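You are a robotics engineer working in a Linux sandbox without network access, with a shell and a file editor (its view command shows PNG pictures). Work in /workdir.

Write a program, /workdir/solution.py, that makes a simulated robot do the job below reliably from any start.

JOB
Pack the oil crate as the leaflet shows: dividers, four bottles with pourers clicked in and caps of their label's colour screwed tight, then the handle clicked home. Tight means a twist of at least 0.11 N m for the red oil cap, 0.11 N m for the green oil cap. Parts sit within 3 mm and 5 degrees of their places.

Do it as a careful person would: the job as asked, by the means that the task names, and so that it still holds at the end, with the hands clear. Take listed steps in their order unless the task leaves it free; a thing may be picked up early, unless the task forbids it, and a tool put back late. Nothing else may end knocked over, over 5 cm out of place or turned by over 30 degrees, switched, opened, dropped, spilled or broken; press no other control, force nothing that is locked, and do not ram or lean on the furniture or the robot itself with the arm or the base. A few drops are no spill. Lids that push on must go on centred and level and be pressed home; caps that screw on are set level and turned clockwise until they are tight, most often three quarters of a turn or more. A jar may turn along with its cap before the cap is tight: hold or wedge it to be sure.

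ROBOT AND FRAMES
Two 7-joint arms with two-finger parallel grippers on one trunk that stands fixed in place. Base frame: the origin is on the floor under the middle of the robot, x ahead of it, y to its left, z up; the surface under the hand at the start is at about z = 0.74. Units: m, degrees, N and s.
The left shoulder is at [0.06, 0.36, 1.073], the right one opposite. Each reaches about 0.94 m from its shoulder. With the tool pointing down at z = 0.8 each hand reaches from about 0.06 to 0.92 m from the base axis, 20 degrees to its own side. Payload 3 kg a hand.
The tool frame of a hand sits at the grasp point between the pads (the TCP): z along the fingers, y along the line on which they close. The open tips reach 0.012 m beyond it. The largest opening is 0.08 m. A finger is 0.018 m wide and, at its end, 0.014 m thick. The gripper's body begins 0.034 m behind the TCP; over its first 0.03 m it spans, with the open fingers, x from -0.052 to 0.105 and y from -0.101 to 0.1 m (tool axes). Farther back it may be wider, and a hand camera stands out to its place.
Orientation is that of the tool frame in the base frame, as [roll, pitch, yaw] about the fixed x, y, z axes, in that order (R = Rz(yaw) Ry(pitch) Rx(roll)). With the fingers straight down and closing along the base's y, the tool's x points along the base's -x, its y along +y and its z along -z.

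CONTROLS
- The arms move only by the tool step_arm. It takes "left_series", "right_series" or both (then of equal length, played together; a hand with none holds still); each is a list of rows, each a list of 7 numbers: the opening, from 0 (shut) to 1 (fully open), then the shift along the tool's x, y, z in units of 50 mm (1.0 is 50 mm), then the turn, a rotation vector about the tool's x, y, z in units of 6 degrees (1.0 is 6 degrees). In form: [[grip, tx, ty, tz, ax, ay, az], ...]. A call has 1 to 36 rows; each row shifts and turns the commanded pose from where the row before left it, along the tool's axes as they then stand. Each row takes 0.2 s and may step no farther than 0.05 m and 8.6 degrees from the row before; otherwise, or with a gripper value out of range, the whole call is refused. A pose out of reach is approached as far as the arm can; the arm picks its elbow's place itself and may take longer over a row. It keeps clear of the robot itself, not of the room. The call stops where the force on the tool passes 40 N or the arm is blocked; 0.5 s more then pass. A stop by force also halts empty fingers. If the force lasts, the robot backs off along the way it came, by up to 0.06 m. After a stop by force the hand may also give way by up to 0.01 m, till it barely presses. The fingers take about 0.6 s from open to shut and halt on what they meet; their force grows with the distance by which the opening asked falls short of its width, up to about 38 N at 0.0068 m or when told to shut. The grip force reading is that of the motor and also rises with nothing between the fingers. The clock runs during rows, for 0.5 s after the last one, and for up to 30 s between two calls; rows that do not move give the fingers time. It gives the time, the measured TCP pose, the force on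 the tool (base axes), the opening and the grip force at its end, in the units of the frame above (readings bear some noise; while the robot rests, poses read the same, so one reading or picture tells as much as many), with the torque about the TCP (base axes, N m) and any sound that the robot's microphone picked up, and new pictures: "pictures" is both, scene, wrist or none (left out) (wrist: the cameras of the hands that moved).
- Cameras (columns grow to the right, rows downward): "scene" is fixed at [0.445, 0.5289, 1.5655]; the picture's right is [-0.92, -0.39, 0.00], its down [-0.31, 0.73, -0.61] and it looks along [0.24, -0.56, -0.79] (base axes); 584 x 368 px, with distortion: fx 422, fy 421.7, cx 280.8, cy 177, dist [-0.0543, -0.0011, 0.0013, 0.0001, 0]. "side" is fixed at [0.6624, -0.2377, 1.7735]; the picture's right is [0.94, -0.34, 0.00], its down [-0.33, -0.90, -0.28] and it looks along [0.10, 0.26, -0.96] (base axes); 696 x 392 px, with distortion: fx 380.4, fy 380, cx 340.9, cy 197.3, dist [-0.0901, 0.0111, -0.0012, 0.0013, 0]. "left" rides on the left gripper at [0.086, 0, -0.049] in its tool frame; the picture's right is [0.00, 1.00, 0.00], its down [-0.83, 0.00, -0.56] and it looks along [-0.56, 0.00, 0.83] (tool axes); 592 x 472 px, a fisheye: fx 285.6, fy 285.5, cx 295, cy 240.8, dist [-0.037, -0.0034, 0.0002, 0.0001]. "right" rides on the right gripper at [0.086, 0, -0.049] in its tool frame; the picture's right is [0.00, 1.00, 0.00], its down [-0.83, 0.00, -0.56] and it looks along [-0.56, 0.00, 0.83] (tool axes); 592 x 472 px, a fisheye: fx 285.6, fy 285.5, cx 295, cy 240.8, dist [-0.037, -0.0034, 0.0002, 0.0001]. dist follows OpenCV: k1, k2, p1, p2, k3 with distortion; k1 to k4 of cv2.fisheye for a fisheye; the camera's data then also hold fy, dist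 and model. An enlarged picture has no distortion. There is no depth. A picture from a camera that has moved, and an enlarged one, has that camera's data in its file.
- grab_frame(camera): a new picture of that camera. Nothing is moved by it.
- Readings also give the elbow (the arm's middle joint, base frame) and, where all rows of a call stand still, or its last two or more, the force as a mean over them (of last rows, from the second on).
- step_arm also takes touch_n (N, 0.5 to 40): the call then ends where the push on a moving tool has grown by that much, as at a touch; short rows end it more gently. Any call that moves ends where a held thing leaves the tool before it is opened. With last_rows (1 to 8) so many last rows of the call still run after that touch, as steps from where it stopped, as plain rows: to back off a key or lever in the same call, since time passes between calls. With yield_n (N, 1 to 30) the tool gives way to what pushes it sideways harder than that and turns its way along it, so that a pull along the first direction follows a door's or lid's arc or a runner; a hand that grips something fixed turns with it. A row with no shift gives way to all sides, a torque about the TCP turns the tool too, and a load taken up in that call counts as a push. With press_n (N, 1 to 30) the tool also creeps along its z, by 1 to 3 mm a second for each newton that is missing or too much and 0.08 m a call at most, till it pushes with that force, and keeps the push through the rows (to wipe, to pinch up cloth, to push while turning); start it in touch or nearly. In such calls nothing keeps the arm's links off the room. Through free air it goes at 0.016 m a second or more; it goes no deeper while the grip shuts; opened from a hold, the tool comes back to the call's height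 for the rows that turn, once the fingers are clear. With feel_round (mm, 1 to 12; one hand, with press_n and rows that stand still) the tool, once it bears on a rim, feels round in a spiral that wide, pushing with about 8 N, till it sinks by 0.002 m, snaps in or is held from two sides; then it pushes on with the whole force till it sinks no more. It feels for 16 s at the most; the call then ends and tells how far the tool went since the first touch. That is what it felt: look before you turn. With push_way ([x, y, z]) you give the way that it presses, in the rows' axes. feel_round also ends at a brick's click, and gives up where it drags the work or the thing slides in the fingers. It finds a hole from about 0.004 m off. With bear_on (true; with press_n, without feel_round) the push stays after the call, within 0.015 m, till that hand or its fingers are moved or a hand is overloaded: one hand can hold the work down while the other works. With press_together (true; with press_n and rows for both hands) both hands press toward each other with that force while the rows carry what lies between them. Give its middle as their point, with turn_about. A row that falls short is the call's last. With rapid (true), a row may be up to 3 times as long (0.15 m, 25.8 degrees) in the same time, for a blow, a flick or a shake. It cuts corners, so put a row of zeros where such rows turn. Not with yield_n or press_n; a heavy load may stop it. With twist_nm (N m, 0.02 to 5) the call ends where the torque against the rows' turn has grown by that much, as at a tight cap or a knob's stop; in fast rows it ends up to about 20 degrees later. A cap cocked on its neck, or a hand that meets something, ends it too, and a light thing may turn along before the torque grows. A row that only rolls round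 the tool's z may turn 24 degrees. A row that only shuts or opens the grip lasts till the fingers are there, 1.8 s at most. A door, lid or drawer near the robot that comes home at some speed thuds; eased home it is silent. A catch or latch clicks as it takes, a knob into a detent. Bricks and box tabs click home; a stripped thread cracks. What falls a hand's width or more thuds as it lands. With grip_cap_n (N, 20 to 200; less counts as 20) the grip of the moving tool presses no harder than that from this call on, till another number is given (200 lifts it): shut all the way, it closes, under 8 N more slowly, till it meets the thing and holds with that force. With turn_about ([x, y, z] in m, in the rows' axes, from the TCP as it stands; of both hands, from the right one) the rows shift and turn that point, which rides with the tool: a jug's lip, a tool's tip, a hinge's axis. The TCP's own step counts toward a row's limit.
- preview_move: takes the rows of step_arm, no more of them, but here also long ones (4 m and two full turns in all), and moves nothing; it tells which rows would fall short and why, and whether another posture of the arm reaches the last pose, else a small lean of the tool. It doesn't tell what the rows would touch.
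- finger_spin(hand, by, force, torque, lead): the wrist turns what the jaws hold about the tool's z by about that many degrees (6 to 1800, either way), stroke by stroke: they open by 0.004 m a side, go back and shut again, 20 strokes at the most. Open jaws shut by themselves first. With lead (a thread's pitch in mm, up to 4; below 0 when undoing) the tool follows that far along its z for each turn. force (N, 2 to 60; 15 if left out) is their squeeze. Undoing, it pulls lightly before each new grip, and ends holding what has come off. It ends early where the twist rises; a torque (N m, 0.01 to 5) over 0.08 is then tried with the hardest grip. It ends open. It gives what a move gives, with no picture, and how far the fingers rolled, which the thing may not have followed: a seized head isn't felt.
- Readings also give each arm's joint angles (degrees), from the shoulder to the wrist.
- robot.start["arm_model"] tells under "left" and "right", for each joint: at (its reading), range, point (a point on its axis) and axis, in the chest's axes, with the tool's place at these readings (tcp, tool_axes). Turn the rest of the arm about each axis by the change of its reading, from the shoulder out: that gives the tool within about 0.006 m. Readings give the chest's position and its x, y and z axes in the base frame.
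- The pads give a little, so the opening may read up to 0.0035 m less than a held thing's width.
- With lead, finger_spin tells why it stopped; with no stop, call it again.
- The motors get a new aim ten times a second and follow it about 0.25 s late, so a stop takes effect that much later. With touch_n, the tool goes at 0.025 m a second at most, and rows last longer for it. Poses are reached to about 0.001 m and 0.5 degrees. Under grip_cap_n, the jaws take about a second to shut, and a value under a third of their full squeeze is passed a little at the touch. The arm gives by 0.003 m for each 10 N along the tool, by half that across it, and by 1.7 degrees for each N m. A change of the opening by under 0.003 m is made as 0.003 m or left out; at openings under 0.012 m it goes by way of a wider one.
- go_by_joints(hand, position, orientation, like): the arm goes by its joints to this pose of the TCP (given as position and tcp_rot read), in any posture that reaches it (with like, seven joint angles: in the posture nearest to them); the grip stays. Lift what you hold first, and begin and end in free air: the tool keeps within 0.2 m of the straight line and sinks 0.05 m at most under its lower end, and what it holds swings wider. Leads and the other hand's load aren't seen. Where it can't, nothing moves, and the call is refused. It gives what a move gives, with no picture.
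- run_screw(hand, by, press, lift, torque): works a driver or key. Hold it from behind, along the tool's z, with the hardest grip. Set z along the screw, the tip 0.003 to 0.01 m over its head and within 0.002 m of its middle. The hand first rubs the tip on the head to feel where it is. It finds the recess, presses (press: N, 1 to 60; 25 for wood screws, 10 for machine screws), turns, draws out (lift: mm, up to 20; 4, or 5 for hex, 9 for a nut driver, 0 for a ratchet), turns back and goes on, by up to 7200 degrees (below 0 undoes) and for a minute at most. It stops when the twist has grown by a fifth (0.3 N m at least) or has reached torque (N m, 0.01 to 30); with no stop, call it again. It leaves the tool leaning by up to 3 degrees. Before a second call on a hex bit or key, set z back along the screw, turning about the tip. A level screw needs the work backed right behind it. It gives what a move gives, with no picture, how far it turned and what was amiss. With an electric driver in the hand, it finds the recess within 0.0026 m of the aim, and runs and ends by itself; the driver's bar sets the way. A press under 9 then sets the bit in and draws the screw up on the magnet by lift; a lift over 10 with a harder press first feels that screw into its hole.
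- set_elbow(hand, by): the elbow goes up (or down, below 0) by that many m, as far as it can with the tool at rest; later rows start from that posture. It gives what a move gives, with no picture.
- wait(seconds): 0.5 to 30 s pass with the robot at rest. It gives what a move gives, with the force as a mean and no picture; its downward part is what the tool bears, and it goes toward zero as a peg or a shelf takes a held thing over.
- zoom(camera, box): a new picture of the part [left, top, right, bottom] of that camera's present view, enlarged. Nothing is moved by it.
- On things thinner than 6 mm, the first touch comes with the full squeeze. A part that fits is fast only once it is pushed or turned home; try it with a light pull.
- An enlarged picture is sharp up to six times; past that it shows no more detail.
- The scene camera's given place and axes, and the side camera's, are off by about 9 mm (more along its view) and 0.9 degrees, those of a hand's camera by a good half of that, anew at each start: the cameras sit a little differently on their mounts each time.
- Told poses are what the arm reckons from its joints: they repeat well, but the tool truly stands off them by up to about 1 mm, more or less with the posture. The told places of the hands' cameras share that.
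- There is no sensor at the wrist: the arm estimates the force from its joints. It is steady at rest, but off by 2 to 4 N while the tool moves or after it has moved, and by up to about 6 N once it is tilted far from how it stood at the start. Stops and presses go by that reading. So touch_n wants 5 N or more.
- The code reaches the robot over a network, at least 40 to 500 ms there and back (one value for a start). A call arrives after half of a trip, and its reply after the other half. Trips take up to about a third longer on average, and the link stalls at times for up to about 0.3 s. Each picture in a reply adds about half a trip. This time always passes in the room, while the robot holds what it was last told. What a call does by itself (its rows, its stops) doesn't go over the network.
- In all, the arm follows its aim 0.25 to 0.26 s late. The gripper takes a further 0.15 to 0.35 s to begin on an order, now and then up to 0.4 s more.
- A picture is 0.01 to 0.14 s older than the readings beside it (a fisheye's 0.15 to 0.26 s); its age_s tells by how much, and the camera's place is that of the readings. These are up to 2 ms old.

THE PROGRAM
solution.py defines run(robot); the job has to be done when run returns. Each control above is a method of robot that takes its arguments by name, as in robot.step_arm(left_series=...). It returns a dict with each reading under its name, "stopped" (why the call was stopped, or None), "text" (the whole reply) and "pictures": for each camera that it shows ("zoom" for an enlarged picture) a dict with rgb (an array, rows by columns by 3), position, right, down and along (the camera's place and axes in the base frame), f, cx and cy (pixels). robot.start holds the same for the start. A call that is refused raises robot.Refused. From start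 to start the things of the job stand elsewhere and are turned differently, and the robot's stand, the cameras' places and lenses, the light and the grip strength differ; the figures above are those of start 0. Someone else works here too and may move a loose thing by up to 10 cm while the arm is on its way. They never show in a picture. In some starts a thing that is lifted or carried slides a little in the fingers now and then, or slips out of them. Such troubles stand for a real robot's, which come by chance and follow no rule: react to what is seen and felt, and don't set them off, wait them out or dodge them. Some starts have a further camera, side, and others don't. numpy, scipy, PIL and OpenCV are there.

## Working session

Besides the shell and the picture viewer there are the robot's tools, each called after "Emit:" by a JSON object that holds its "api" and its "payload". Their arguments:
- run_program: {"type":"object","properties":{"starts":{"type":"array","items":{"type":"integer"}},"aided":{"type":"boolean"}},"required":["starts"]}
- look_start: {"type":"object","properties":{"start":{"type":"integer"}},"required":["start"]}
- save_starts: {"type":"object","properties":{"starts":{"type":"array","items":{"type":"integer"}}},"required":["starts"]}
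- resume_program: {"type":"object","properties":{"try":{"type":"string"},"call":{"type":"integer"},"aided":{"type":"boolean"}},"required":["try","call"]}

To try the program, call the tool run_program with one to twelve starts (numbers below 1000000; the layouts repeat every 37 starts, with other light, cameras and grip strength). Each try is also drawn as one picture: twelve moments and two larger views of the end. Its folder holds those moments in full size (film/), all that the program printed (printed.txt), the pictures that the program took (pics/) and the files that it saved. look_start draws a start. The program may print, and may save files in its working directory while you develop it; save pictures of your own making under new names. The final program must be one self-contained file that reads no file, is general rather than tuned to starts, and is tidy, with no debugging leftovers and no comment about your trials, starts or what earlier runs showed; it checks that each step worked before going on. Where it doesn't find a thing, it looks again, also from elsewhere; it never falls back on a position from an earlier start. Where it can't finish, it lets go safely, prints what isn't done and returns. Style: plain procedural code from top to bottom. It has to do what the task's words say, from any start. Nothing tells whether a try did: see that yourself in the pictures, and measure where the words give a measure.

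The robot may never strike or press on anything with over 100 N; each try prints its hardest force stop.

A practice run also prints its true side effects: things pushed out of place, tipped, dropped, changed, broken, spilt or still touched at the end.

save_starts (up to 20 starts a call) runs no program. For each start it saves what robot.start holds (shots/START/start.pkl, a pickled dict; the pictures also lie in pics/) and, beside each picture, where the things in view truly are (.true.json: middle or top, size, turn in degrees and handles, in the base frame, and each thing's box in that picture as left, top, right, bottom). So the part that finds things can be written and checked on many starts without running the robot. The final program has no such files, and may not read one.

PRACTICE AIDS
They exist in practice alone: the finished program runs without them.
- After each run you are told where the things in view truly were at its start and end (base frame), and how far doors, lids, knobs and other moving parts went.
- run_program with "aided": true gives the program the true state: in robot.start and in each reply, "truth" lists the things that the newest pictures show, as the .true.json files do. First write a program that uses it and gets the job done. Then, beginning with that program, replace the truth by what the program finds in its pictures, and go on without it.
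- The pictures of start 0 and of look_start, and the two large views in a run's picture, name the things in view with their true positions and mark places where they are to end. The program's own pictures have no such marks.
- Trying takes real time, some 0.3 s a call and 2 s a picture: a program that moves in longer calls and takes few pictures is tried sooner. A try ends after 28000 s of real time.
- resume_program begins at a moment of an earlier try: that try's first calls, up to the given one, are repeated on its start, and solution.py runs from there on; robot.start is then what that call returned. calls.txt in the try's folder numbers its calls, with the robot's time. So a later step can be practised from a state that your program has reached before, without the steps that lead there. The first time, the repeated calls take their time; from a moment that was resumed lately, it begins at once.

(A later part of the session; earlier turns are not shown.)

View /workdir/view/a.png

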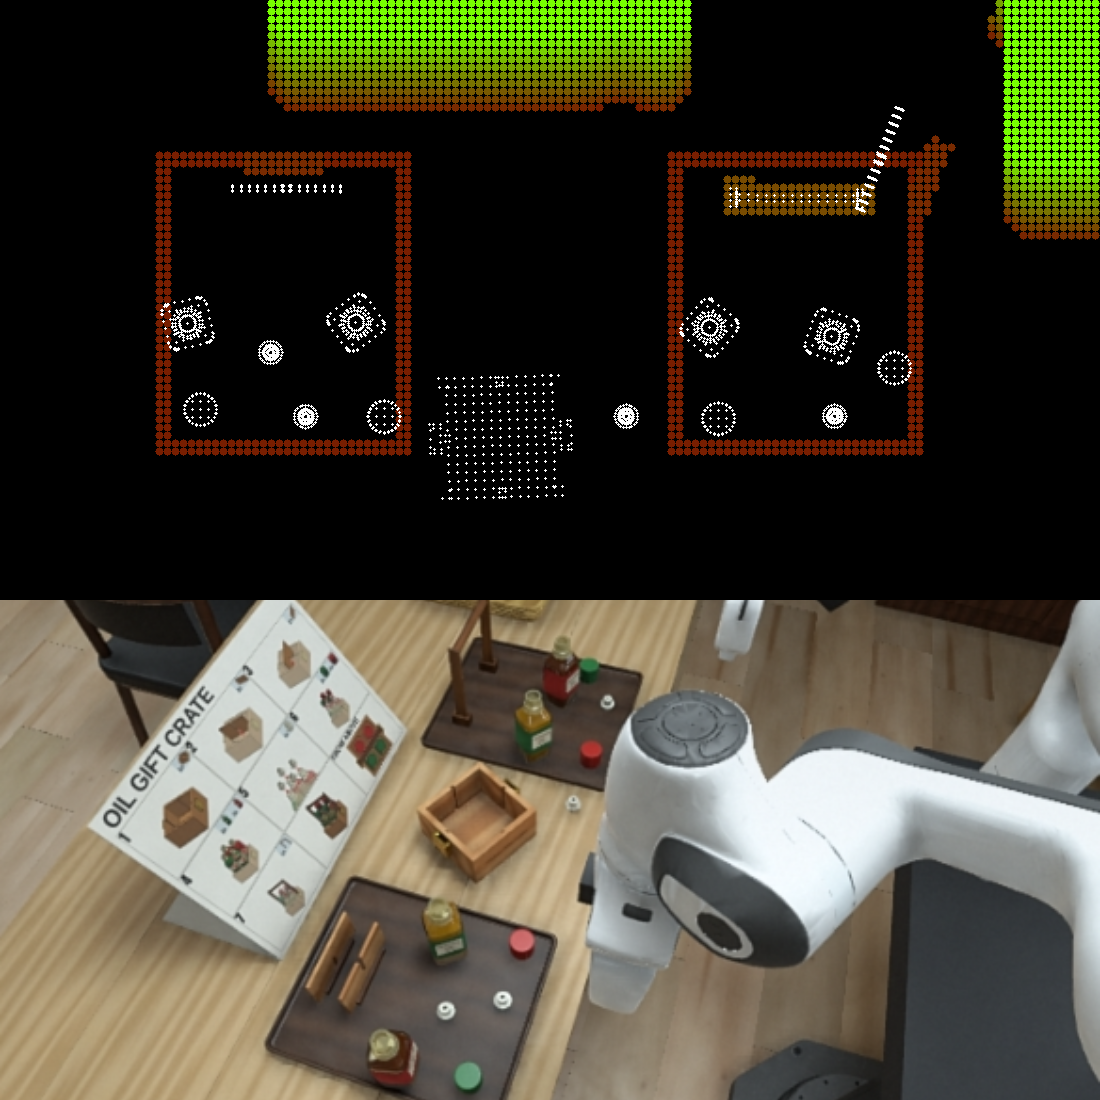

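```bash
cd /workdir && ls && wc -l src/*.py && cat build.py && cat src/a_geom.py src/b_view.py
```

```text
build.py
dev
exp1.py
exp2.py
exp3.py
exp4.py
exp5.py
exp6.py
exp7.py
exp8.py
lib0.py
pics
runs
shots
solution.py
src
src_v1
src_v2
src_v3
start0
tools
view
  209 src/a_geom.py
   81 src/b_view.py
  245 src/c_fit.py
  197 src/d_find.py
   66 src/e_table.py
  194 src/f_arm.py
  185 src/g_plan.py
  211 src/h_look.py
  446 src/i_job.py
 1834 total
"""build.py [dev] [stop=N] [resume=TRY:CALL] [relook] [extra files...]: concatenates src/*.py (and dev files) into solution.py"""
import glob,sys,base64
text=''.join(open(f).read() for f in sorted(glob.glob('/workdir/src/[a-z]_*.py')))
for a in sys.argv[1:]:
    if a.startswith('stop='): text+='\nSTOP_STAGE=%s\n'%a[5:]
    if a=='relook': text+='\nRELOOK=True\n'
    if a.startswith('resume='):
        t,n=a[7:].split(':');text+='\nRESUME=(%d,%r)\n'%(int(n),base64.b64encode(open('/workdir/runs/%s/state%04d.pkl'%(t,int(n)),'rb').read()))
if 'dev' in sys.argv: text+='\n\n'+open('/workdir/dev/hook.py').read()
for f in sys.argv[1:]:
    if f.endswith('.py'): text+='\n\n'+open(f).read()
open('/workdir/solution.py','w').write(text)
compile(text,'solution.py','exec');print(len(text.split('\n')),'lines')
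"""Packs the oil crate: dividers, bottles, pourers, caps, then the handle.

The hand cameras are calibrated on the fingers and the crate. Parts are found by
colour in several views and measured by fitting their edges, before each grip and
again in the hand. Each step is checked by depth, force and sight. Units: m, degrees.
"""
from dataclasses import dataclass
from types import SimpleNamespace

import cv2
import numpy as np
from scipy.spatial import cKDTree
from scipy.spatial.transform import Rotation

HANDS = ("left", "right")
SHOULDER = {"left": np.array([0.06, 0.36, 1.073]), "right": np.array([0.06, -0.36, 1.073])}
TABLE = 0.74
TRAY = TABLE + 0.005
UP = np.array([0.0, 0.0, 1.0])

# All that the program knows while it runs; run() fills it.
world = SimpleNamespace()


@dataclass(eq=False)
class Thing:
    kind: str
    pose: np.ndarray
    holder: str = None          # the hand that holds it
    grip: np.ndarray = None     # its pose in the axes of that hand's tool
    origin: np.ndarray = None   # its pose before it was last taken
    seat: object = None         # where it is packed


# ---------------------------------------------------------------- poses

def vec(*values):
    return np.array(values, float)


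def heading(yaw):
    return vec(np.cos(np.radians(yaw)), np.sin(np.radians(yaw)), 0)


def bearing(v):
    return np.degrees(np.arctan2(v[1], v[0]))


def wrap(angle, period=360):
    return (angle + period / 2) % period - period / 2


def frame(place=(0, 0, 0), turn=(0, 0, 0)):
    """A 4 x 4 pose from a place and a rotation vector in degrees."""
    pose = np.eye(4)
    pose[:3, :3] = Rotation.from_rotvec(np.radians(turn)).as_matrix()
    pose[:3, 3] = place
    return pose


def upright(x, y, z, yaw=0.0):
    return frame((x, y, z), (0, 0, yaw))


def inverse(pose):
    return np.linalg.inv(pose)


def apply(pose, points):
    return np.asarray(points) @ pose[:3, :3].T + pose[:3, 3]


def shifted(pose, by):
    return frame(by) @ pose


def turn_of(pose):
    return np.degrees(Rotation.from_matrix(pose[:3, :3]).as_rotvec())


def tilt_of(pose):
    return np.degrees(np.arccos(np.clip(pose[2, 2], -1, 1)))


def yaw_of(pose):
    return bearing(pose[:3, 0])


def apart(a, b):
    """Level distance between the places of two poses."""
    return np.linalg.norm(a[:2, 3] - b[:2, 3])


def grid(*axes):
    return np.stack(np.meshgrid(*axes, indexing="ij"), -1).reshape(-1, len(axes))


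def span(half, step):
    count = round(half / step)
    return np.arange(-count, count + 1) * step


# ---------------------------------------------------------------- shapes of the parts

def prism(outline, low, high, tint, pose=np.eye(4), smooth=False):
    """A convex solid: an outline in mm, counter-clockwise, drawn out along z."""
    outline, low, high = np.array(outline) / 1000, low / 1000, high / 1000
    count = len(outline)
    sides = np.roll(outline, -1, axis=0) - outline
    normals = np.c_[sides[:, 1], -sides[:, 0], np.zeros(count)]
    normals = np.vstack([normals / np.linalg.norm(normals, axis=1)[:, None], -UP, UP]) @ pose[:3, :3].T
    foot = apply(pose, np.c_[outline, np.full(count, low)])
    top = apply(pose, np.c_[outline, np.full(count, high)])
    edges = []
    for i in range(count):
        j = (i + 1) % count
        edges += [(foot[i], foot[j], normals[i], normals[-2], False),
                  (top[i], top[j], normals[i], normals[-1], False),
                  (foot[j], top[j], normals[i], normals[j], smooth)]
    offsets = (normals * np.vstack([foot, foot[:1], top[:1]])).sum(1)
    return SimpleNamespace(normals=normals, offsets=offsets, edges=edges, tint=tint, corners=np.vstack([foot, top]))


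def block(xs, ys, zs, tint=None, pose=np.eye(4)):
    (x0, x1), (y0, y1) = sorted(xs), sorted(ys)
    return prism([(x0, y0), (x1, y0), (x1, y1), (x0, y1)], *sorted(zs), tint, pose)


def drum(radius, low, high, tint, pose=np.eye(4)):
    return prism([radius * heading(a)[:2] for a in np.arange(0, 360, 15)], low, high, tint, pose, True)


def rounded(half, radius, low, high, tint):
    outline = [(half - radius) * 2 ** 0.5 * heading(45 + k)[:2] + radius * heading(k + a)[:2]
               for k in (0, 90, 180, 270) for a in (0, 30, 60, 90)]
    return prism(outline, low, high, tint, smooth=True)


def depth_in(solid, points):
    return (solid.offsets - points @ solid.normals.T).min(-1)


def shape(solids, step):
    """Samples the edges of some solids, and fills them with points; solids without a tint show no edge."""
    rows, tints = [], []
    for solid in solids:
        for a, b, first, second, smooth in solid.edges if solid.tint else ():
            length = np.linalg.norm(b - a)
            count = max(1, round(length / step), min(4, int(length / 0.0012)) * (len(solid.edges) < 20))
            points = a + ((np.arange(count) + 0.5) / count)[:, None] * (b - a)
            for other in solids:
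                if other is not solid and other.tint:
                    points = points[depth_in(other, points) < -1e-5]
            rows += [np.r_[point, (b - a) / length, first, second, smooth] for point in points]
            tints += [solid.tint] * len(points)
    rows = np.array(rows)
    corners = np.vstack([solid.corners for solid in solids])
    low, high = corners.min(0), corners.max(0)
    cloud = grid(*[np.linspace(a + 1e-4, b - 1e-4, int((b - a) / 0.009) + 2) for a, b in zip(low, high)])
    cloud = cloud[np.any([depth_in(solid, cloud) > 0 for solid in solids], axis=0)]
    return SimpleNamespace(solids=solids, points=rows[:, :3], tangents=rows[:, 3:6], faces=(rows[:, 6:9], rows[:, 9:12]),
                           smooth=rows[:, 12] > 0, tints=np.array(tints), low=low, high=high, middle=(low + high) / 2,
                           hull=block(*1000 * np.array([low, high]).T), cloud=np.vstack([cloud, corners]))


def crate_shape():
    """The sockets lie on its x axis."""
    solids = [block((-52, 52), (-52, 52), (0, 8))]
    for k in range(4):
        side = upright(0, 0, 0, 90 * k)
        solids += [block((51.2, 60), (3.1, 60), (0, 66), "pine", side), block((51.2, 60), (-51.2, -3.1), (0, 66), "pine", side),
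                   block((54.9, 60), (-3.1, 3.1), (0, 66), "pine", side)]
        if k % 2 == 0:
            solids += [block((67, 70.5), (-14.3, 14.3), (31, 60), "brass", side), block((60, 67), (10.3, 14.3), (31, 60), "brass", side),
                       block((60, 67), (-14.3, -10.3), (31, 60), "brass", side)]
    return shape(solids, 0.005)


def divider_shape():
    """The slot opens toward its z axis."""
    half = [(3, 0), (54, 0), (54, 56), (5, 56), (3, 54)]
    halves = [prism(half, -2.5, 2.5, "pine", upright(0, 0, 0, yaw) @ frame(turn=(90, 0, 0))) for yaw in (0, 180)]
    return shape(halves + [block((-3, 3), (-2.5, 2.5), (0, 28), "pine")], 0.005)


def bottle_shape(colour):
    """The white labels face along its y axis."""
    labels = [block((-17, 17), (side * 22, side * 23.3), (40.5, 70.5), "any") for side in (1, -1)]
    return shape([rounded(22.5, 8, 0, 98, None), drum(15, 98, 112, None), drum(12.4, 112, 128, "glass"),
                  drum(8, 128.02, 128.04, "any"), rounded(23, 8, 28, 80, colour)] + labels, 0.004)


def handle_shape():
    bar = frame((0, 0, 0.15), (0, 90, 0))
    return shape([block((60.5, 66), (-9, 9), (0, 160), "walnut"), block((-66, -60.5), (-9, 9), (0, 160), "walnut"),
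                  drum(6.5, -60.5, 60.5, "walnut", bar)], 0.005)


SHAPES = {
    "crate": crate_shape(),
    "divider": divider_shape(),
    "red bottle": bottle_shape("red"),
    "green bottle": bottle_shape("green"),
    "pourer": shape([drum(6.2, 0, 1.5, None), drum(7.7, 1.5, 9, "white"), drum(11.4, 9, 12, "white"),
                     drum(6.6, 12, 23, "white"), drum(3, 23.02, 23.04, "any")], 0.003),
    "red cap": shape([drum(16.25, 0, 29, "red"), drum(15.6, 29, 30, "red")], 0.004),
    "green cap": shape([drum(16.25, 0, 29, "green"), drum(15.6, 29, 30, "green")], 0.004),
    "handle": handle_shape(),
}


# ---------------------------------------------------------------- pictures

NOMINAL_MOUNT = frame((0.086, 0, -0.049), (0, -34.2, 0)) @ frame(turn=(0, 0, 90))

# Straight edges of one finger in the tool's axes, from its pad's face, in mm.
FINGER_EDGES = np.array([
    [9.16, 9.4, 6.41, 9.29, 9.35, -2.83], [5.43, 8.07, -6.46, -4.68, 8.04, -6.53], [-8.2, 6.41, -6.3, -8.2, 1.87, -6.2],
    [8.55, 11.28, 9.56, 8.55, 2.15, 9.56], [9.19, 14.31, 6.6, 9.3, 14.3, -1.83], [9.84, 16.43, -8.41, 10.83, 22.9, -19.71],
    [11.02, 25.12, -25.31, 11.1, 25.09, -31.1], [-8.18, 9.37, -9.53, -9.32, 14.47, -17.98]]) / 1000
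PALM_EDGE = np.array([[14.8, -60, -35.1, 14.8, 60, -35.1]]) / 1000


def make_view(hand, picture, place, width):
    """A picture as logarithmic brightness and two hues, with the pose of the tool that took it."""
    axes = np.column_stack([picture["right"], picture["down"], picture["along"]])
    tool = frame(place)
    tool[:3, :3] = Rotation.from_matrix(axes @ NOMINAL_MOUNT[:3, :3].T).as_matrix()
    mix = np.array([[0.33, 1, 0], [0.45, -1, 1], [0.22, 0, -1]], np.float32)
    image = cv2.GaussianBlur(np.log(picture["rgb"].astype(np.float32) + 20) @ mix, (0, 0), 0.8)
    return SimpleNamespace(hand=hand, image=image, tool=tool, width=width, maps={},
                           focal=vec(picture["f"], picture.get("fy", picture["f"])), middle=vec(picture["cx"], picture["cy"]),
                           lens=picture["dist"] if picture.get("model") == "fisheye" else None)


def camera_of(view):
    return view.tool @ world.mount[view.hand]


def pixels(view, points):
    """Where points given in the camera's axes show in its picture."""
    if view.lens is None:
        scale = 1 / np.maximum(points[..., 2], 1e-4)
    else:
        radius = np.hypot(points[..., 0], points[..., 1]) + 1e-9
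        angle = np.arctan2(radius, points[..., 2])
        scale = angle * np.polyval([*view.lens[3::-1], 1], angle * angle) / radius
    return view.middle + view.focal * points[..., :2] * scale[..., None]


def project(view, points):
    return pixels(view, apply(inverse(camera_of(view)), points))


def in_picture(view, spots):
    rows, columns = view.image.shape[:2]
    inside = (spots.min(-1) > 5) & (spots[..., 0] < columns - 6) & (spots[..., 1] < rows - 6)
    return inside if view.lens is None else inside & (np.linalg.norm(spots - view.middle, axis=-1) < 282)


def sample(image, spots):
    rows = spots.reshape(len(spots), -1, 2).astype(np.float32, copy=False)
    values = cv2.remap(image, rows, None, cv2.INTER_LINEAR, borderMode=cv2.BORDER_REPLICATE)
    return values.reshape(spots.shape[:-1] + image.shape[2:])


def hidden(eye, points, solids):
    """Which points lie behind one of the solids, seen from the eye."""
    rays = points - eye
    reach = 1 - 0.0006 / np.linalg.norm(rays, axis=1)
    behind = np.zeros(len(points), bool)
    for solid in solids:
        room, speed = solid.offsets - 5e-5 - solid.normals @ eye, rays @ solid.normals.T
        steps = room / np.where(abs(speed) < 1e-12, 1e-12, speed)
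        enter = np.where(speed <= -1e-12, steps, 0).max(1)
        behind |= enter < np.minimum(np.where(speed > -1e-12, steps, 1).min(1), reach)
    return behind


def hand_solids(width):
    half = 500 * width
    solids = [block((-34, 22), (-105, 105), (-130, -33))]
    for side in (1, -1):
        solids += [block((-10, 10), (side * half, side * (half + 16)), (-8, 11)),
                   block((-12, 12), (side * (half + 7), side * (half + 27)), (-34, -8))]
    return solids


def behind_hand(view, points):
    return hidden(world.mount[view.hand][:3, 3], apply(inverse(view.tool), points), hand_solids(view.width))
```

```bash
cd /workdir && cat src/c_fit.py src/d_find.py
```

```text
def ramp(values, zero, one):
    return np.clip((values - zero) / (one - zero), 0, 1)


def tint_map(view, tint):
    """How much each pixel looks like a material, judged against the wood of the table."""
    if tint not in view.maps:
        light, red, yellow = np.moveaxis(view.image - world.wood[view.hand], 2, 0)
        pale = ramp(red, -0.05, -0.1) * ramp(red, -0.3, -0.22) * ramp(yellow, -0.07, -0.13)
        if tint == "red":
            likeness = ramp(red, 0.2, 0.4) * ramp(yellow - 0.3 * red, -0.14, -0.24)
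        elif tint == "green":
            likeness = ramp(red, -0.2, -0.36)
        elif tint == "white":
            likeness = pale * (0.6 + 0.4 * ramp(light, -0.5, -0.2))
        elif tint == "pine":
            likeness = ramp(red, 0.035, 0.075) * ramp(red, 0.38, 0.3) * ramp(yellow, -0.04, 0.02) * ramp(yellow, 0.34, 0.26)
        elif tint == "walnut":
            likeness = ramp(red + 0.4 * yellow, 0.03, 0.08) * ramp(red, 0.42, 0.32) * ramp(light, 0.0, -0.2) * ramp(yellow, 0.34, 0.26)
        elif tint == "brass":
            likeness = ramp(yellow - red, 0.05, 0.16) * ramp(red, -0.2, -0.12)
        elif tint == "glass":
            likeness = ramp(red, -0.02, -0.06) * ramp(red, -0.26, -0.18) * ramp(yellow, -0.1, -0.04) * ramp(light, -0.9, -0.6)
        elif tint == "table":
            likeness = ramp(abs(red), 0.1, 0.06) * ramp(abs(yellow - 0.01), 0.12, 0.07) * ramp(light, -0.6, -0.4)
        elif tint == "tray":
            likeness = ramp(light, -0.2, -0.35) * ramp(yellow, -0.08, -0.14)
        elif tint == "bright":
            likeness = light + 2 * yellow
        else:
            likeness = np.ones_like(light)
        view.maps[tint] = likeness.astype(np.float32)
    return view.maps[tint]


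# ---------------------------------------------------------------- fitting edges

def pose_in(thing, view):
    """Where a thing was when the picture was taken: a held one rides with its tool."""
    return view.tool @ thing.grip if thing.holder == view.hand else thing.pose


def in_sight(view, points, apart_from):
    """Which points are in the picture and behind neither the hand nor a known thing."""
    eye = camera_of(view)[:3, 3]
    seen = in_picture(view, project(view, points)) & ~behind_hand(view, points)
    for other in world.things:
        if other is not apart_from and seen.any():
            back = inverse(pose_in(other, view))
            own_eye, own_points = apply(back, eye), apply(back, points)
            near = seen & hidden(own_eye, own_points, [SHAPES[other.kind].hull])
            if near.any():
                seen[near] = ~hidden(own_eye, own_points[near], SHAPES[other.kind].solids)
    return seen


def outline(view, thing, pose, limit=400):
    """Samples of the edges that the thing would show at this pose, in its own axes."""
    model = SHAPES[thing.kind]
    eye = apply(inverse(pose), camera_of(view)[:3, 3])
    first, second = [((eye - model.points) * face).sum(1) > 0 for face in model.faces]
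    keep = np.flatnonzero(np.where(model.smooth, first != second, first | second))
    keep = keep[~hidden(eye, model.points[keep], model.solids)]
    keep = keep[in_sight(view, apply(pose, model.points[keep]), thing)]
    keep = keep[np.unique(np.linspace(0, len(keep) - 1, min(limit, len(keep))).astype(int))]
    return SimpleNamespace(view=view, points=model.points[keep], tangents=model.tangents[keep], tints=model.tints[keep],
                           inward=-(model.faces[0] + model.faces[1])[keep], crease=(first & second)[keep])


def trace(edges, pose):
    """Pixel places of edge samples at a pose in the camera's axes, and their normals toward the inside."""
    spots = pixels(edges.view, apply(pose, edges.points))
    along = pixels(edges.view, apply(pose, edges.points + 1e-4 * edges.tangents)) - spots
    inward = pixels(edges.view, apply(pose, edges.points + 1e-4 * edges.inward)) - spots
    normals = along[:, ::-1] * [1, -1] / (np.linalg.norm(along, axis=1)[:, None] + 1e-12)
    return spots, normals * np.where((normals * inward).sum(1) < 0, -1, 1)[:, None]


def tint_at(edges, spots):
    likeness = np.zeros(spots.shape[:-1], np.float32)
    for tint in set(edges.tints):
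        likeness[edges.tints == tint] = sample(tint_map(edges.view, tint), spots[edges.tints == tint])
    return likeness


def contrast(edges, spots, normals, gap):
    """The step across each sample, and how well the colours on its two sides suit the thing."""
    image = edges.view.image
    spots, near, far = [values.astype(np.float32) for values in (spots, gap * normals, np.maximum(gap, 2.5) * normals)]
    step = np.sqrt((sample(image, spots + near) - sample(image, spots - near)) ** 2 @ np.ones(3, np.float32))
    inner, outer = tint_at(edges, spots + far), tint_at(edges, spots - far)
    either = edges.crease[:, None] | (edges.tints == "any")[:, None]
    return step, 0.15 + 0.85 * np.where(either, np.maximum(inner, outer), inner * (1 - 0.4 * outer))


def slopes(all_edges, poses, values, free):
    """How the samples' pixels move with each of the free values."""
    moved = []
    for nudged in [values] + [values + 1e-5 * np.eye(len(values))[k] for k in free]:
        moved.append(np.vstack([pixels(edges.view, apply(pose, edges.points)) for edges, pose in zip(all_edges, poses(nudged))]))
    rates = (np.stack(moved[1:], -1) - moved[0][..., None]) / 1e-5
    return np.split(rates, np.cumsum([len(edges.points) for edges in all_edges])[:-1])


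def search(all_edges, poses, values, ranges):
    """Tries a grid of values within the ranges and returns those under which the edges show best."""
    free = np.flatnonzero(ranges)
    count = {1: 20, 2: 12, 3: 7, 4: 4}[len(free)]
    tries = grid(*[span(ranges[k], ranges[k] / count) for k in free])
    score = np.zeros(len(tries))
    for edges, pose, rates in zip(all_edges, poses(values), slopes(all_edges, poses, values, free)):
        spots, normals = trace(edges, pose)
        stride = np.linalg.norm(np.einsum("nik,ni->nk", rates, normals) * ranges[free] / count, axis=1)
        gap = np.clip(0.7 * stride, 1.3, 8)[:, None, None]
        step, suits = contrast(edges, spots[:, None] + tries @ rates.swapaxes(1, 2), normals[:, None], gap)
        score += ramp(stride, 0, 0.3 * stride.max() + 1e-9) @ (step / (step + 0.15) * suits)
    best = values.copy()
    best[free] += tries[np.argmax(score * (1 - 0.03 * ((tries / ranges[free]) ** 2).sum(1)))]
    return best


def nearest_edge(edges, pose, window):
    """Offset in pixels to the likeliest edge across each sample, and a weight for it."""
    spots, normals = trace(edges, pose)
    offsets = span(2 * window + 1, 0.5)
    line = spots[:, None] + normals[:, None] * offsets[:, None]
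    sideways = normals[:, None, ::-1] * [1, -1]
    step, suits = np.mean([contrast(edges, line + k * sideways, normals[:, None], 1.0) for k in (-1.2, 0, 1.2)], axis=0)
    peak = (step >= np.roll(step, -1, 1)) & (step > np.roll(step, 1, 1))
    peak[:, [0, -1]] = False
    best = np.clip((peak * suits * step / (step + 0.15) * np.exp(-0.5 * (offsets / window) ** 2)).argmax(1), 1, len(offsets) - 2)
    rows = np.arange(len(best))
    before, top, after = step[rows, best - 1], step[rows, best], step[rows, best + 1]
    offset = offsets[best] + peak[rows, best] * 0.25 * (before - after) / np.minimum(before - 2 * top + after, -1e-6)
    return offset, peak[rows, best] * suits[rows, best] * ramp(top, 0.025, 0.1), normals


def settle(all_edges, poses, values, spreads, windows):
    """Robust least squares on the edges; returns the values and the share of the samples that agree."""
    free = np.flatnonzero(spreads)
    values, start = values.copy(), values[free]
    for window in windows:
        found = [nearest_edge(edges, pose, window) for edges, pose in zip(all_edges, poses(values))]
        offset, weight, normals = [np.concatenate(part) for part in zip(*found)]
        rates = np.einsum("nik,ni->nk", np.vstack(slopes(all_edges, poses, values, free)), normals)
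        stiffness, change = 1 / spreads[free] ** 2, np.zeros(len(free))
        for scale in (1, 0.6, 0.4):
            weighted = rates.T * weight / (1 + ((offset - rates @ change) / (window * scale)) ** 2) ** 2
            change = np.linalg.solve(weighted @ rates + np.diag(stiffness), weighted @ offset + stiffness * (start - values[free]))
        values[free] += change
    return values, np.mean(weight * ramp(abs(offset - rates @ change), 2.0, 1.0))


def fit_pose(thing, views, ranges, spreads, pivot=None):
    """Fits a thing to its edges. Ranges and spreads are shifts and turns in the pivot's axes.

    Returns the pose (of a held thing: in the tool's axes), how well it fits, and how many samples told.
    """
    pose = thing.grip if thing.holder else thing.pose
    pivot = frame(apply(pose, SHAPES[thing.kind].middle)) if pivot is None else pivot
    bases = [view.tool if thing.holder else np.eye(4) for view in views]
    ranges, spreads = np.array(ranges, float), np.array(spreads, float)
    quality = count = 0
    for scale in (1, 0.25, 0):
        if scale and not ranges.any():
            continue
        seen = [(outline(view, thing, base @ pose, 400 if scale == 0 else 40 + 120 // len(views)), inverse(camera_of(view)) @ base)
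                for view, base in zip(views, bases)]
        seen = [(edges, lens) for edges, lens in seen if len(edges.points) > 5]
        if not seen:
            return pose, 0, 0

        def moved(values):
            return pivot @ frame(values[:3], values[3:]) @ inverse(pivot) @ pose

        def poses(values):
            changed = moved(values)
            return [lens @ changed for _, lens in seen]

        all_edges = [edges for edges, _ in seen]
        if scale:
            values = search(all_edges, poses, np.zeros(6), ranges * scale)
        else:
            values, quality = settle(all_edges, poses, np.zeros(6), spreads, (3, 2, 1.5))
            count = sum(len(edges.points) for edges in all_edges)
        pose = moved(values)
    return pose, quality, count


def finger_edges(view, with_palm):
    half = vec(0, view.width / 2, 0, 0, view.width / 2, 0)
    lines = [(FINGER_EDGES + half) * [1, side, 1, 1, side, 1] for side in (1, -1)] + [PALM_EDGE] * (2 * with_palm)
    starts, ends = np.vstack(lines)[:, :3], np.vstack(lines)[:, 3:]
    points = np.vstack([starts + part * (ends - starts) for part in np.linspace(0, 1, 6)])
    tangents = np.tile((ends - starts) / np.linalg.norm(ends - starts, axis=1)[:, None], (6, 1))
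    seen = in_picture(view, pixels(view, apply(inverse(world.mount[view.hand]), points)))
    return SimpleNamespace(view=view, points=points[seen], tangents=tangents[seen], inward=tangents[seen],
                           tints=np.full(seen.sum(), "any"), crease=np.ones(seen.sum(), bool))


def remounted(hand, values):
    """The camera's mount after a shift, and a turn about the grasp point."""
    return frame(values[:3], values[3:6]) @ world.mount[hand]


def calibrate_on_fingers(hand, views):
    for ranges in (vec(0.018, 0.014, 0.024, 0, 0, 0), vec(0.004, 0.004, 0.004, 0, 0, 0), None):
        all_edges = [finger_edges(view, True) for view in views]

        def poses(values):
            return [inverse(remounted(hand, values))] * len(views)

        if ranges is None:
            values, quality = settle(all_edges, poses, np.zeros(6), vec(0.01, 0.01, 0.01, 0.6, 0.6, 0.6), (3, 2, 1.5, 1.2, 1.2))
        else:
            values = search(all_edges, poses, np.zeros(6), ranges)
        world.mount[hand] = remounted(hand, values)
    return quality


def calibrate_on_crate(hand, views):
    """Trims the mount so that the fingers still fit and all views agree on one place of the crate."""
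    crate = world.crate
    on_fingers = [finger_edges(view, False) for view in views]
    on_crate = [edges for edges in (outline(view, crate, crate.pose) for view in views) if len(edges.points) > 30]

    def poses(values):
        back = inverse(remounted(hand, values))
        pose = crate.pose @ frame(values[6:9], (0, 0, values[9]))
        return [back] * len(on_fingers) + [back @ inverse(edges.view.tool) @ pose for edges in on_crate]

    spreads = vec(0.001, 0.001, 0.001, 0.4, 0.4, 0.4, 0.002, 0.002, 0.001, 1)
    values, _ = settle(on_fingers + on_crate, poses, np.zeros(10), spreads, (2.5, 2, 1.5, 1.2, 1.2))
    world.mount[hand] = remounted(hand, values)
    return values


def measure_wood(hand, views):
    """The colour that this hand's camera gives the table."""
    points = grid(np.arange(0.58, 0.9, 0.01), np.arange(-0.5, 0.45, 0.01), [TABLE])
    colours = np.vstack([sample(view.image, project(view, points))[in_sight(view, points, None)] for view in views])
    light, red, yellow = colours.T
    world.wood[hand] = np.median(colours[(light > np.percentile(light, 40)) & (yellow > 0.12) & (yellow < 0.5) & (abs(red - 0.15) < 0.17)], axis=0)


# ---------------------------------------------------------------- finding things

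CELL = 0.002
AREA = ((0.38, 1.08), (-0.78, 0.62))

# For each kind, the ways it can rest: its turn, the period of its yaw, and (height, tint) of telling cuts through it.
RESTS = {
    "crate": [((0, 0, 0), 180, [(0.057, "pine"), (0.05, "brass")])],
    "red bottle": [((0, 0, 0), 180, [(0.124, "glass"), (0.045, "red")]), ((0, 90, 0), 360, [(0.025, "glass"), (0.03, "red")])],
    "green bottle": [((0, 0, 0), 180, [(0.124, "glass"), (0.045, "green")]), ((0, 90, 0), 360, [(0.025, "glass"), (0.03, "green")])],
    "handle": [((0, 0, 0), 180, [(0.15, "walnut"), (0.11, "walnut"), (0.06, "walnut")]),
               ((90, 0, 0), 360, [(0.009, "walnut")])],
    "divider": [((0, 0, 0), 180, [(0.052, "pine"), (0.035, "pine")]), ((180, 0, 0), 180, [(0.052, "pine"), (0.035, "pine")]),
                ((90, 0, 0), 360, [(0.003, "pine")])],
    "red cap": [((0, 0, 0), 0, [(0.026, "red")]), ((0, 90, 0), 360, [(0.016, "red")])],
    "green cap": [((0, 0, 0), 0, [(0.026, "green")]), ((0, 90, 0), 360, [(0.016, "green")])],
    "pourer": [((0, 0, 0), 0, [(0.0105, "white")]), ((0, 112, 0), 360, [(0.0105, "white")]), ((0, 64, 0), 360, [(0.0105, "white")])],
}
COUNTS = {"crate": 1, "red bottle": 2, "green bottle": 2, "handle": 1, "divider": 2, "red cap": 2, "green cap": 2, "pourer": 4}

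# The quality of a fit from which on a thing counts as still there, as newly found, and as needing no better fit.
FAIR_FIT = {"crate": 0.45, "bottle": 0.33, "handle": 0.35, "divider": 0.38, "cap": 0.38, "pourer": 0.4}
GOOD_FIT = {"crate": 0.45, "bottle": 0.35, "handle": 0.4, "divider": 0.5, "cap": 0.55, "pourer": 0.55}
CLEAR_FIT = {"crate": 0.72, "bottle": 0.45, "handle": 0.55, "divider": 0.65, "cap": 0.7, "pourer": 0.7}


def family(thing):
    return thing.kind.split()[-1]


def middle_of(thing):
    return apply(thing.pose, SHAPES[thing.kind].middle)


def cloud_of(thing):
    return apply(thing.pose, SHAPES[thing.kind].cloud)


def resting(kind, turn):
    """The pose of a kind that rests on z = 0 with this turn, its middle over the origin."""
    pose = frame(turn=turn)
    middle = apply(pose, SHAPES[kind].middle)
    return shifted(pose, (-middle[0], -middle[1], -apply(pose, SHAPES[kind].cloud)[:, 2].min()))


def cells_of(area):
    xs, ys = [np.arange(low, high, CELL) for low, high in area]
    return grid(xs, ys, [0.0]).reshape(len(xs), len(ys), 3)


def layer(views, cells, tint, height):
    """The mean likeness to a tint over the views in a level cut through the room, and the weight of those views."""
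    total, weights = np.zeros(cells.shape[:2], np.float32), np.zeros(cells.shape[:2], np.float32)
    coarse = cells[::4, ::4] + height * UP

    def spread_out(values):
        to_fine = np.array([[0.25, 0, 0], [0, 0.25, 0]])
        return cv2.warpAffine(values.astype(np.float32), to_fine, total.shape[::-1], flags=cv2.INTER_LINEAR | cv2.WARP_INVERSE_MAP,
                              borderMode=cv2.BORDER_REPLICATE)

    for view in views:
        rays = apply(inverse(view.tool), coarse) - world.mount[view.hand][:3, 3]
        spots = project(view, coarse)
        clear = in_picture(view, spots) & (rays[..., 2] > -0.85 * rays[..., 0])
        weight = spread_out(clear / (1 + (np.linalg.norm(rays, axis=-1) / 0.4) ** 4))
        total += weight * cv2.remap(tint_map(view, tint), spread_out(spots), None, cv2.INTER_LINEAR)
        weights += weight
    return total / (weights + 0.1), weights


def stencil(kind, pose, height, tint):
    """A kernel that favours the tint in a cut through the thing, and disfavours it round about."""
    model = SHAPES[kind]
    reach = span(np.linalg.norm(model.high - model.low) / 2 + 0.016, CELL)
    points = apply(inverse(pose), grid(reach, reach, [height]))
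    inside, solid = np.zeros(len(points), bool), np.zeros(len(points), bool)
    for part in model.solids:
        within = depth_in(part, points) > 0
        solid |= within
        inside |= within & (part.tint == tint)
    inside, solid = [mask.reshape(len(reach), -1).astype(np.uint8) for mask in (inside, solid)]
    if kind == "crate":
        solid = cv2.morphologyEx(solid, cv2.MORPH_CLOSE, np.ones((55, 55), np.uint8), borderValue=0)
    distance = cv2.distanceTransform(1 - solid, cv2.DIST_L2, 3) * CELL
    around = (distance > 0.005) & (distance < 0.014)
    return (inside / inside.sum() - 0.8 * around / around.sum()).astype(np.float32)


def guesses(kind, views, area, limit):
    """Likely poses of a kind, grouped by place, best first."""
    cells = cells_of(area)
    maps = []
    for turn, period, cuts in RESTS[kind]:
        rest = resting(kind, turn)
        layers = [(layer(views, cells, tint, TABLE + 0.003 + height)[0], stencil(kind, rest, height, tint)) for height, tint in cuts]
        yaws = np.arange(0, period, 6 if kind in ("crate", "divider", "handle") else 20) if period else [0]
        best, best_yaw = np.full(cells.shape[:2], -1.0), np.zeros(cells.shape[:2])
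        for yaw in yaws:
            score = 0
            for likeness, kernel in layers:
                spin = cv2.getRotationMatrix2D(((len(kernel) - 1) / 2,) * 2, float(yaw), 1)
                score = score + np.log(np.maximum(cv2.filter2D(likeness, -1, cv2.warpAffine(kernel, spin, kernel.shape)), 0) + 0.05)
            score = np.exp(score / len(layers)) - 0.05
            best_yaw[score > best] = yaw
            best = np.maximum(best, score)
        maps.append((rest, best, best_yaw))
    behind_trays = cells[..., 0] > max((tray[0, 3] + TRAY_HALF[0] + 0.01 for tray in world.trays), default=np.inf)
    for _ in range(limit):
        overall = np.max([best for _, best, _ in maps], axis=0)
        top = np.unravel_index((overall * np.where(behind_trays, 0.3, 1)).argmax(), overall.shape)
        if overall[top] < 0.08:
            return
        near = np.linalg.norm(cells - cells[top], axis=2) < (0.03 if kind in ("crate", "handle", "divider") else 0.016)
        poses = []
        for rest, best, best_yaw in maps:
            peak = np.unravel_index((best * near).argmax(), near.shape)
            if best[peak] > 0.6 * overall[top]:
                poses.append(upright(*cells[peak][:2], level_at(cells[peak]), best_yaw[peak]) @ rest)
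            best[near] = 0
        yield poses


def is_round(thing):
    return family(thing) in ("cap", "pourer")


def nearest_views(thing, views, count):
    points = cloud_of(thing)[::7]
    merit = [in_sight(view, points, thing).mean() * view.focal[0] / np.linalg.norm(camera_of(view)[:3, 3] - middle_of(thing))
             for view in views]
    return [views[k] for k in np.argsort(merit)[::-1][:count] if merit[k] > 0.3 * max(merit)]


def fit_resting(thing, views, shift, turn, rise=0.002):
    """Fits a thing that rests on a level surface; returns its pose and the quality of the fit."""
    slant = min(tilt_of(thing.pose), 180 - tilt_of(thing.pose))
    turn = 0 if is_round(thing) and slant < 10 else turn
    sway = 6 if thing.kind == "divider" and slant < 20 and not thing.seat else 0
    pivot = upright(*middle_of(thing) - (0.022 * UP if sway else 0), yaw_of(thing.pose))
    pose, quality, count = fit_pose(thing, views, (shift, shift, 0, sway * (len(views) < 3), 0, turn), (0.005, 0.005, rise, sway / 3, 0, turn), pivot)
    return pose, quality * min(1, count / 30)


def is_inside_another(thing):
    core = middle_of(thing) + 0.5 * (cloud_of(thing) - middle_of(thing))
    return any((depth_in(SHAPES[other.kind].hull, apply(inverse(other.pose), core)) > 0).mean() > 0.25 for other in world.things)


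def look_alikes(kind, pose):
    """The poses that a guess can't tell from its own."""
    lying = 20 < tilt_of(pose) < 160
    turns = [(0, 0, 0), (0, 0, 180)] if lying else [(0, 0, 0)]
    if "bottle" in kind and not lying:
        turns += [(0, 0, 45), (0, 0, 90), (0, 0, 135)]
    if kind == "pourer" and not lying:
        turns += [(180, 0, 0)]
    middle = apply(pose, SHAPES[kind].middle)
    spins = (0, 90) if "bottle" in kind and lying else (0,)
    return [frame(middle, turn) @ shifted(pose, -middle) @ upright(0, 0, 0, spin) for turn in turns for spin in spins]


def judge(kind, poses, views):
    """Fits each guess at one place, and returns the best as a thing with the quality of its fit."""
    best, best_quality = None, -1
    for pose in [alike for pose in poses for alike in look_alikes(kind, pose)]:
        thing = Thing(kind, pose)
        if is_inside_another(thing):
            continue
        turn = 8 if kind in ("crate", "divider", "handle") else 25
        thing.pose, quality = fit_resting(thing, nearest_views(thing, views, 4), 0.008, turn)
        quality += 0.04 * (tilt_of(pose) < 10 and is_round(thing))
        if quality > best_quality and not is_inside_another(thing):
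            best, best_quality = thing, quality
    return best, best_quality


def around(place, reach):
    return [(middle - reach, middle + reach) for middle in place[:2]]


def missing_count(kind):
    return COUNTS[kind] - sum(thing.kind == kind for thing in world.things)


def find_missing(views, kind, area=AREA):
    """Looks in the views for the things of a kind that aren't known; adds and returns those found."""
    found = []
    for poses in guesses(kind, views, area, 2 * missing_count(kind) + 5) if missing_count(kind) else ():
        thing, quality = judge(kind, poses, views)
        if thing and quality > GOOD_FIT[family(thing)]:
            world.things.append(thing)
            found.append(thing)
        if not missing_count(kind):
            break
    return found
```

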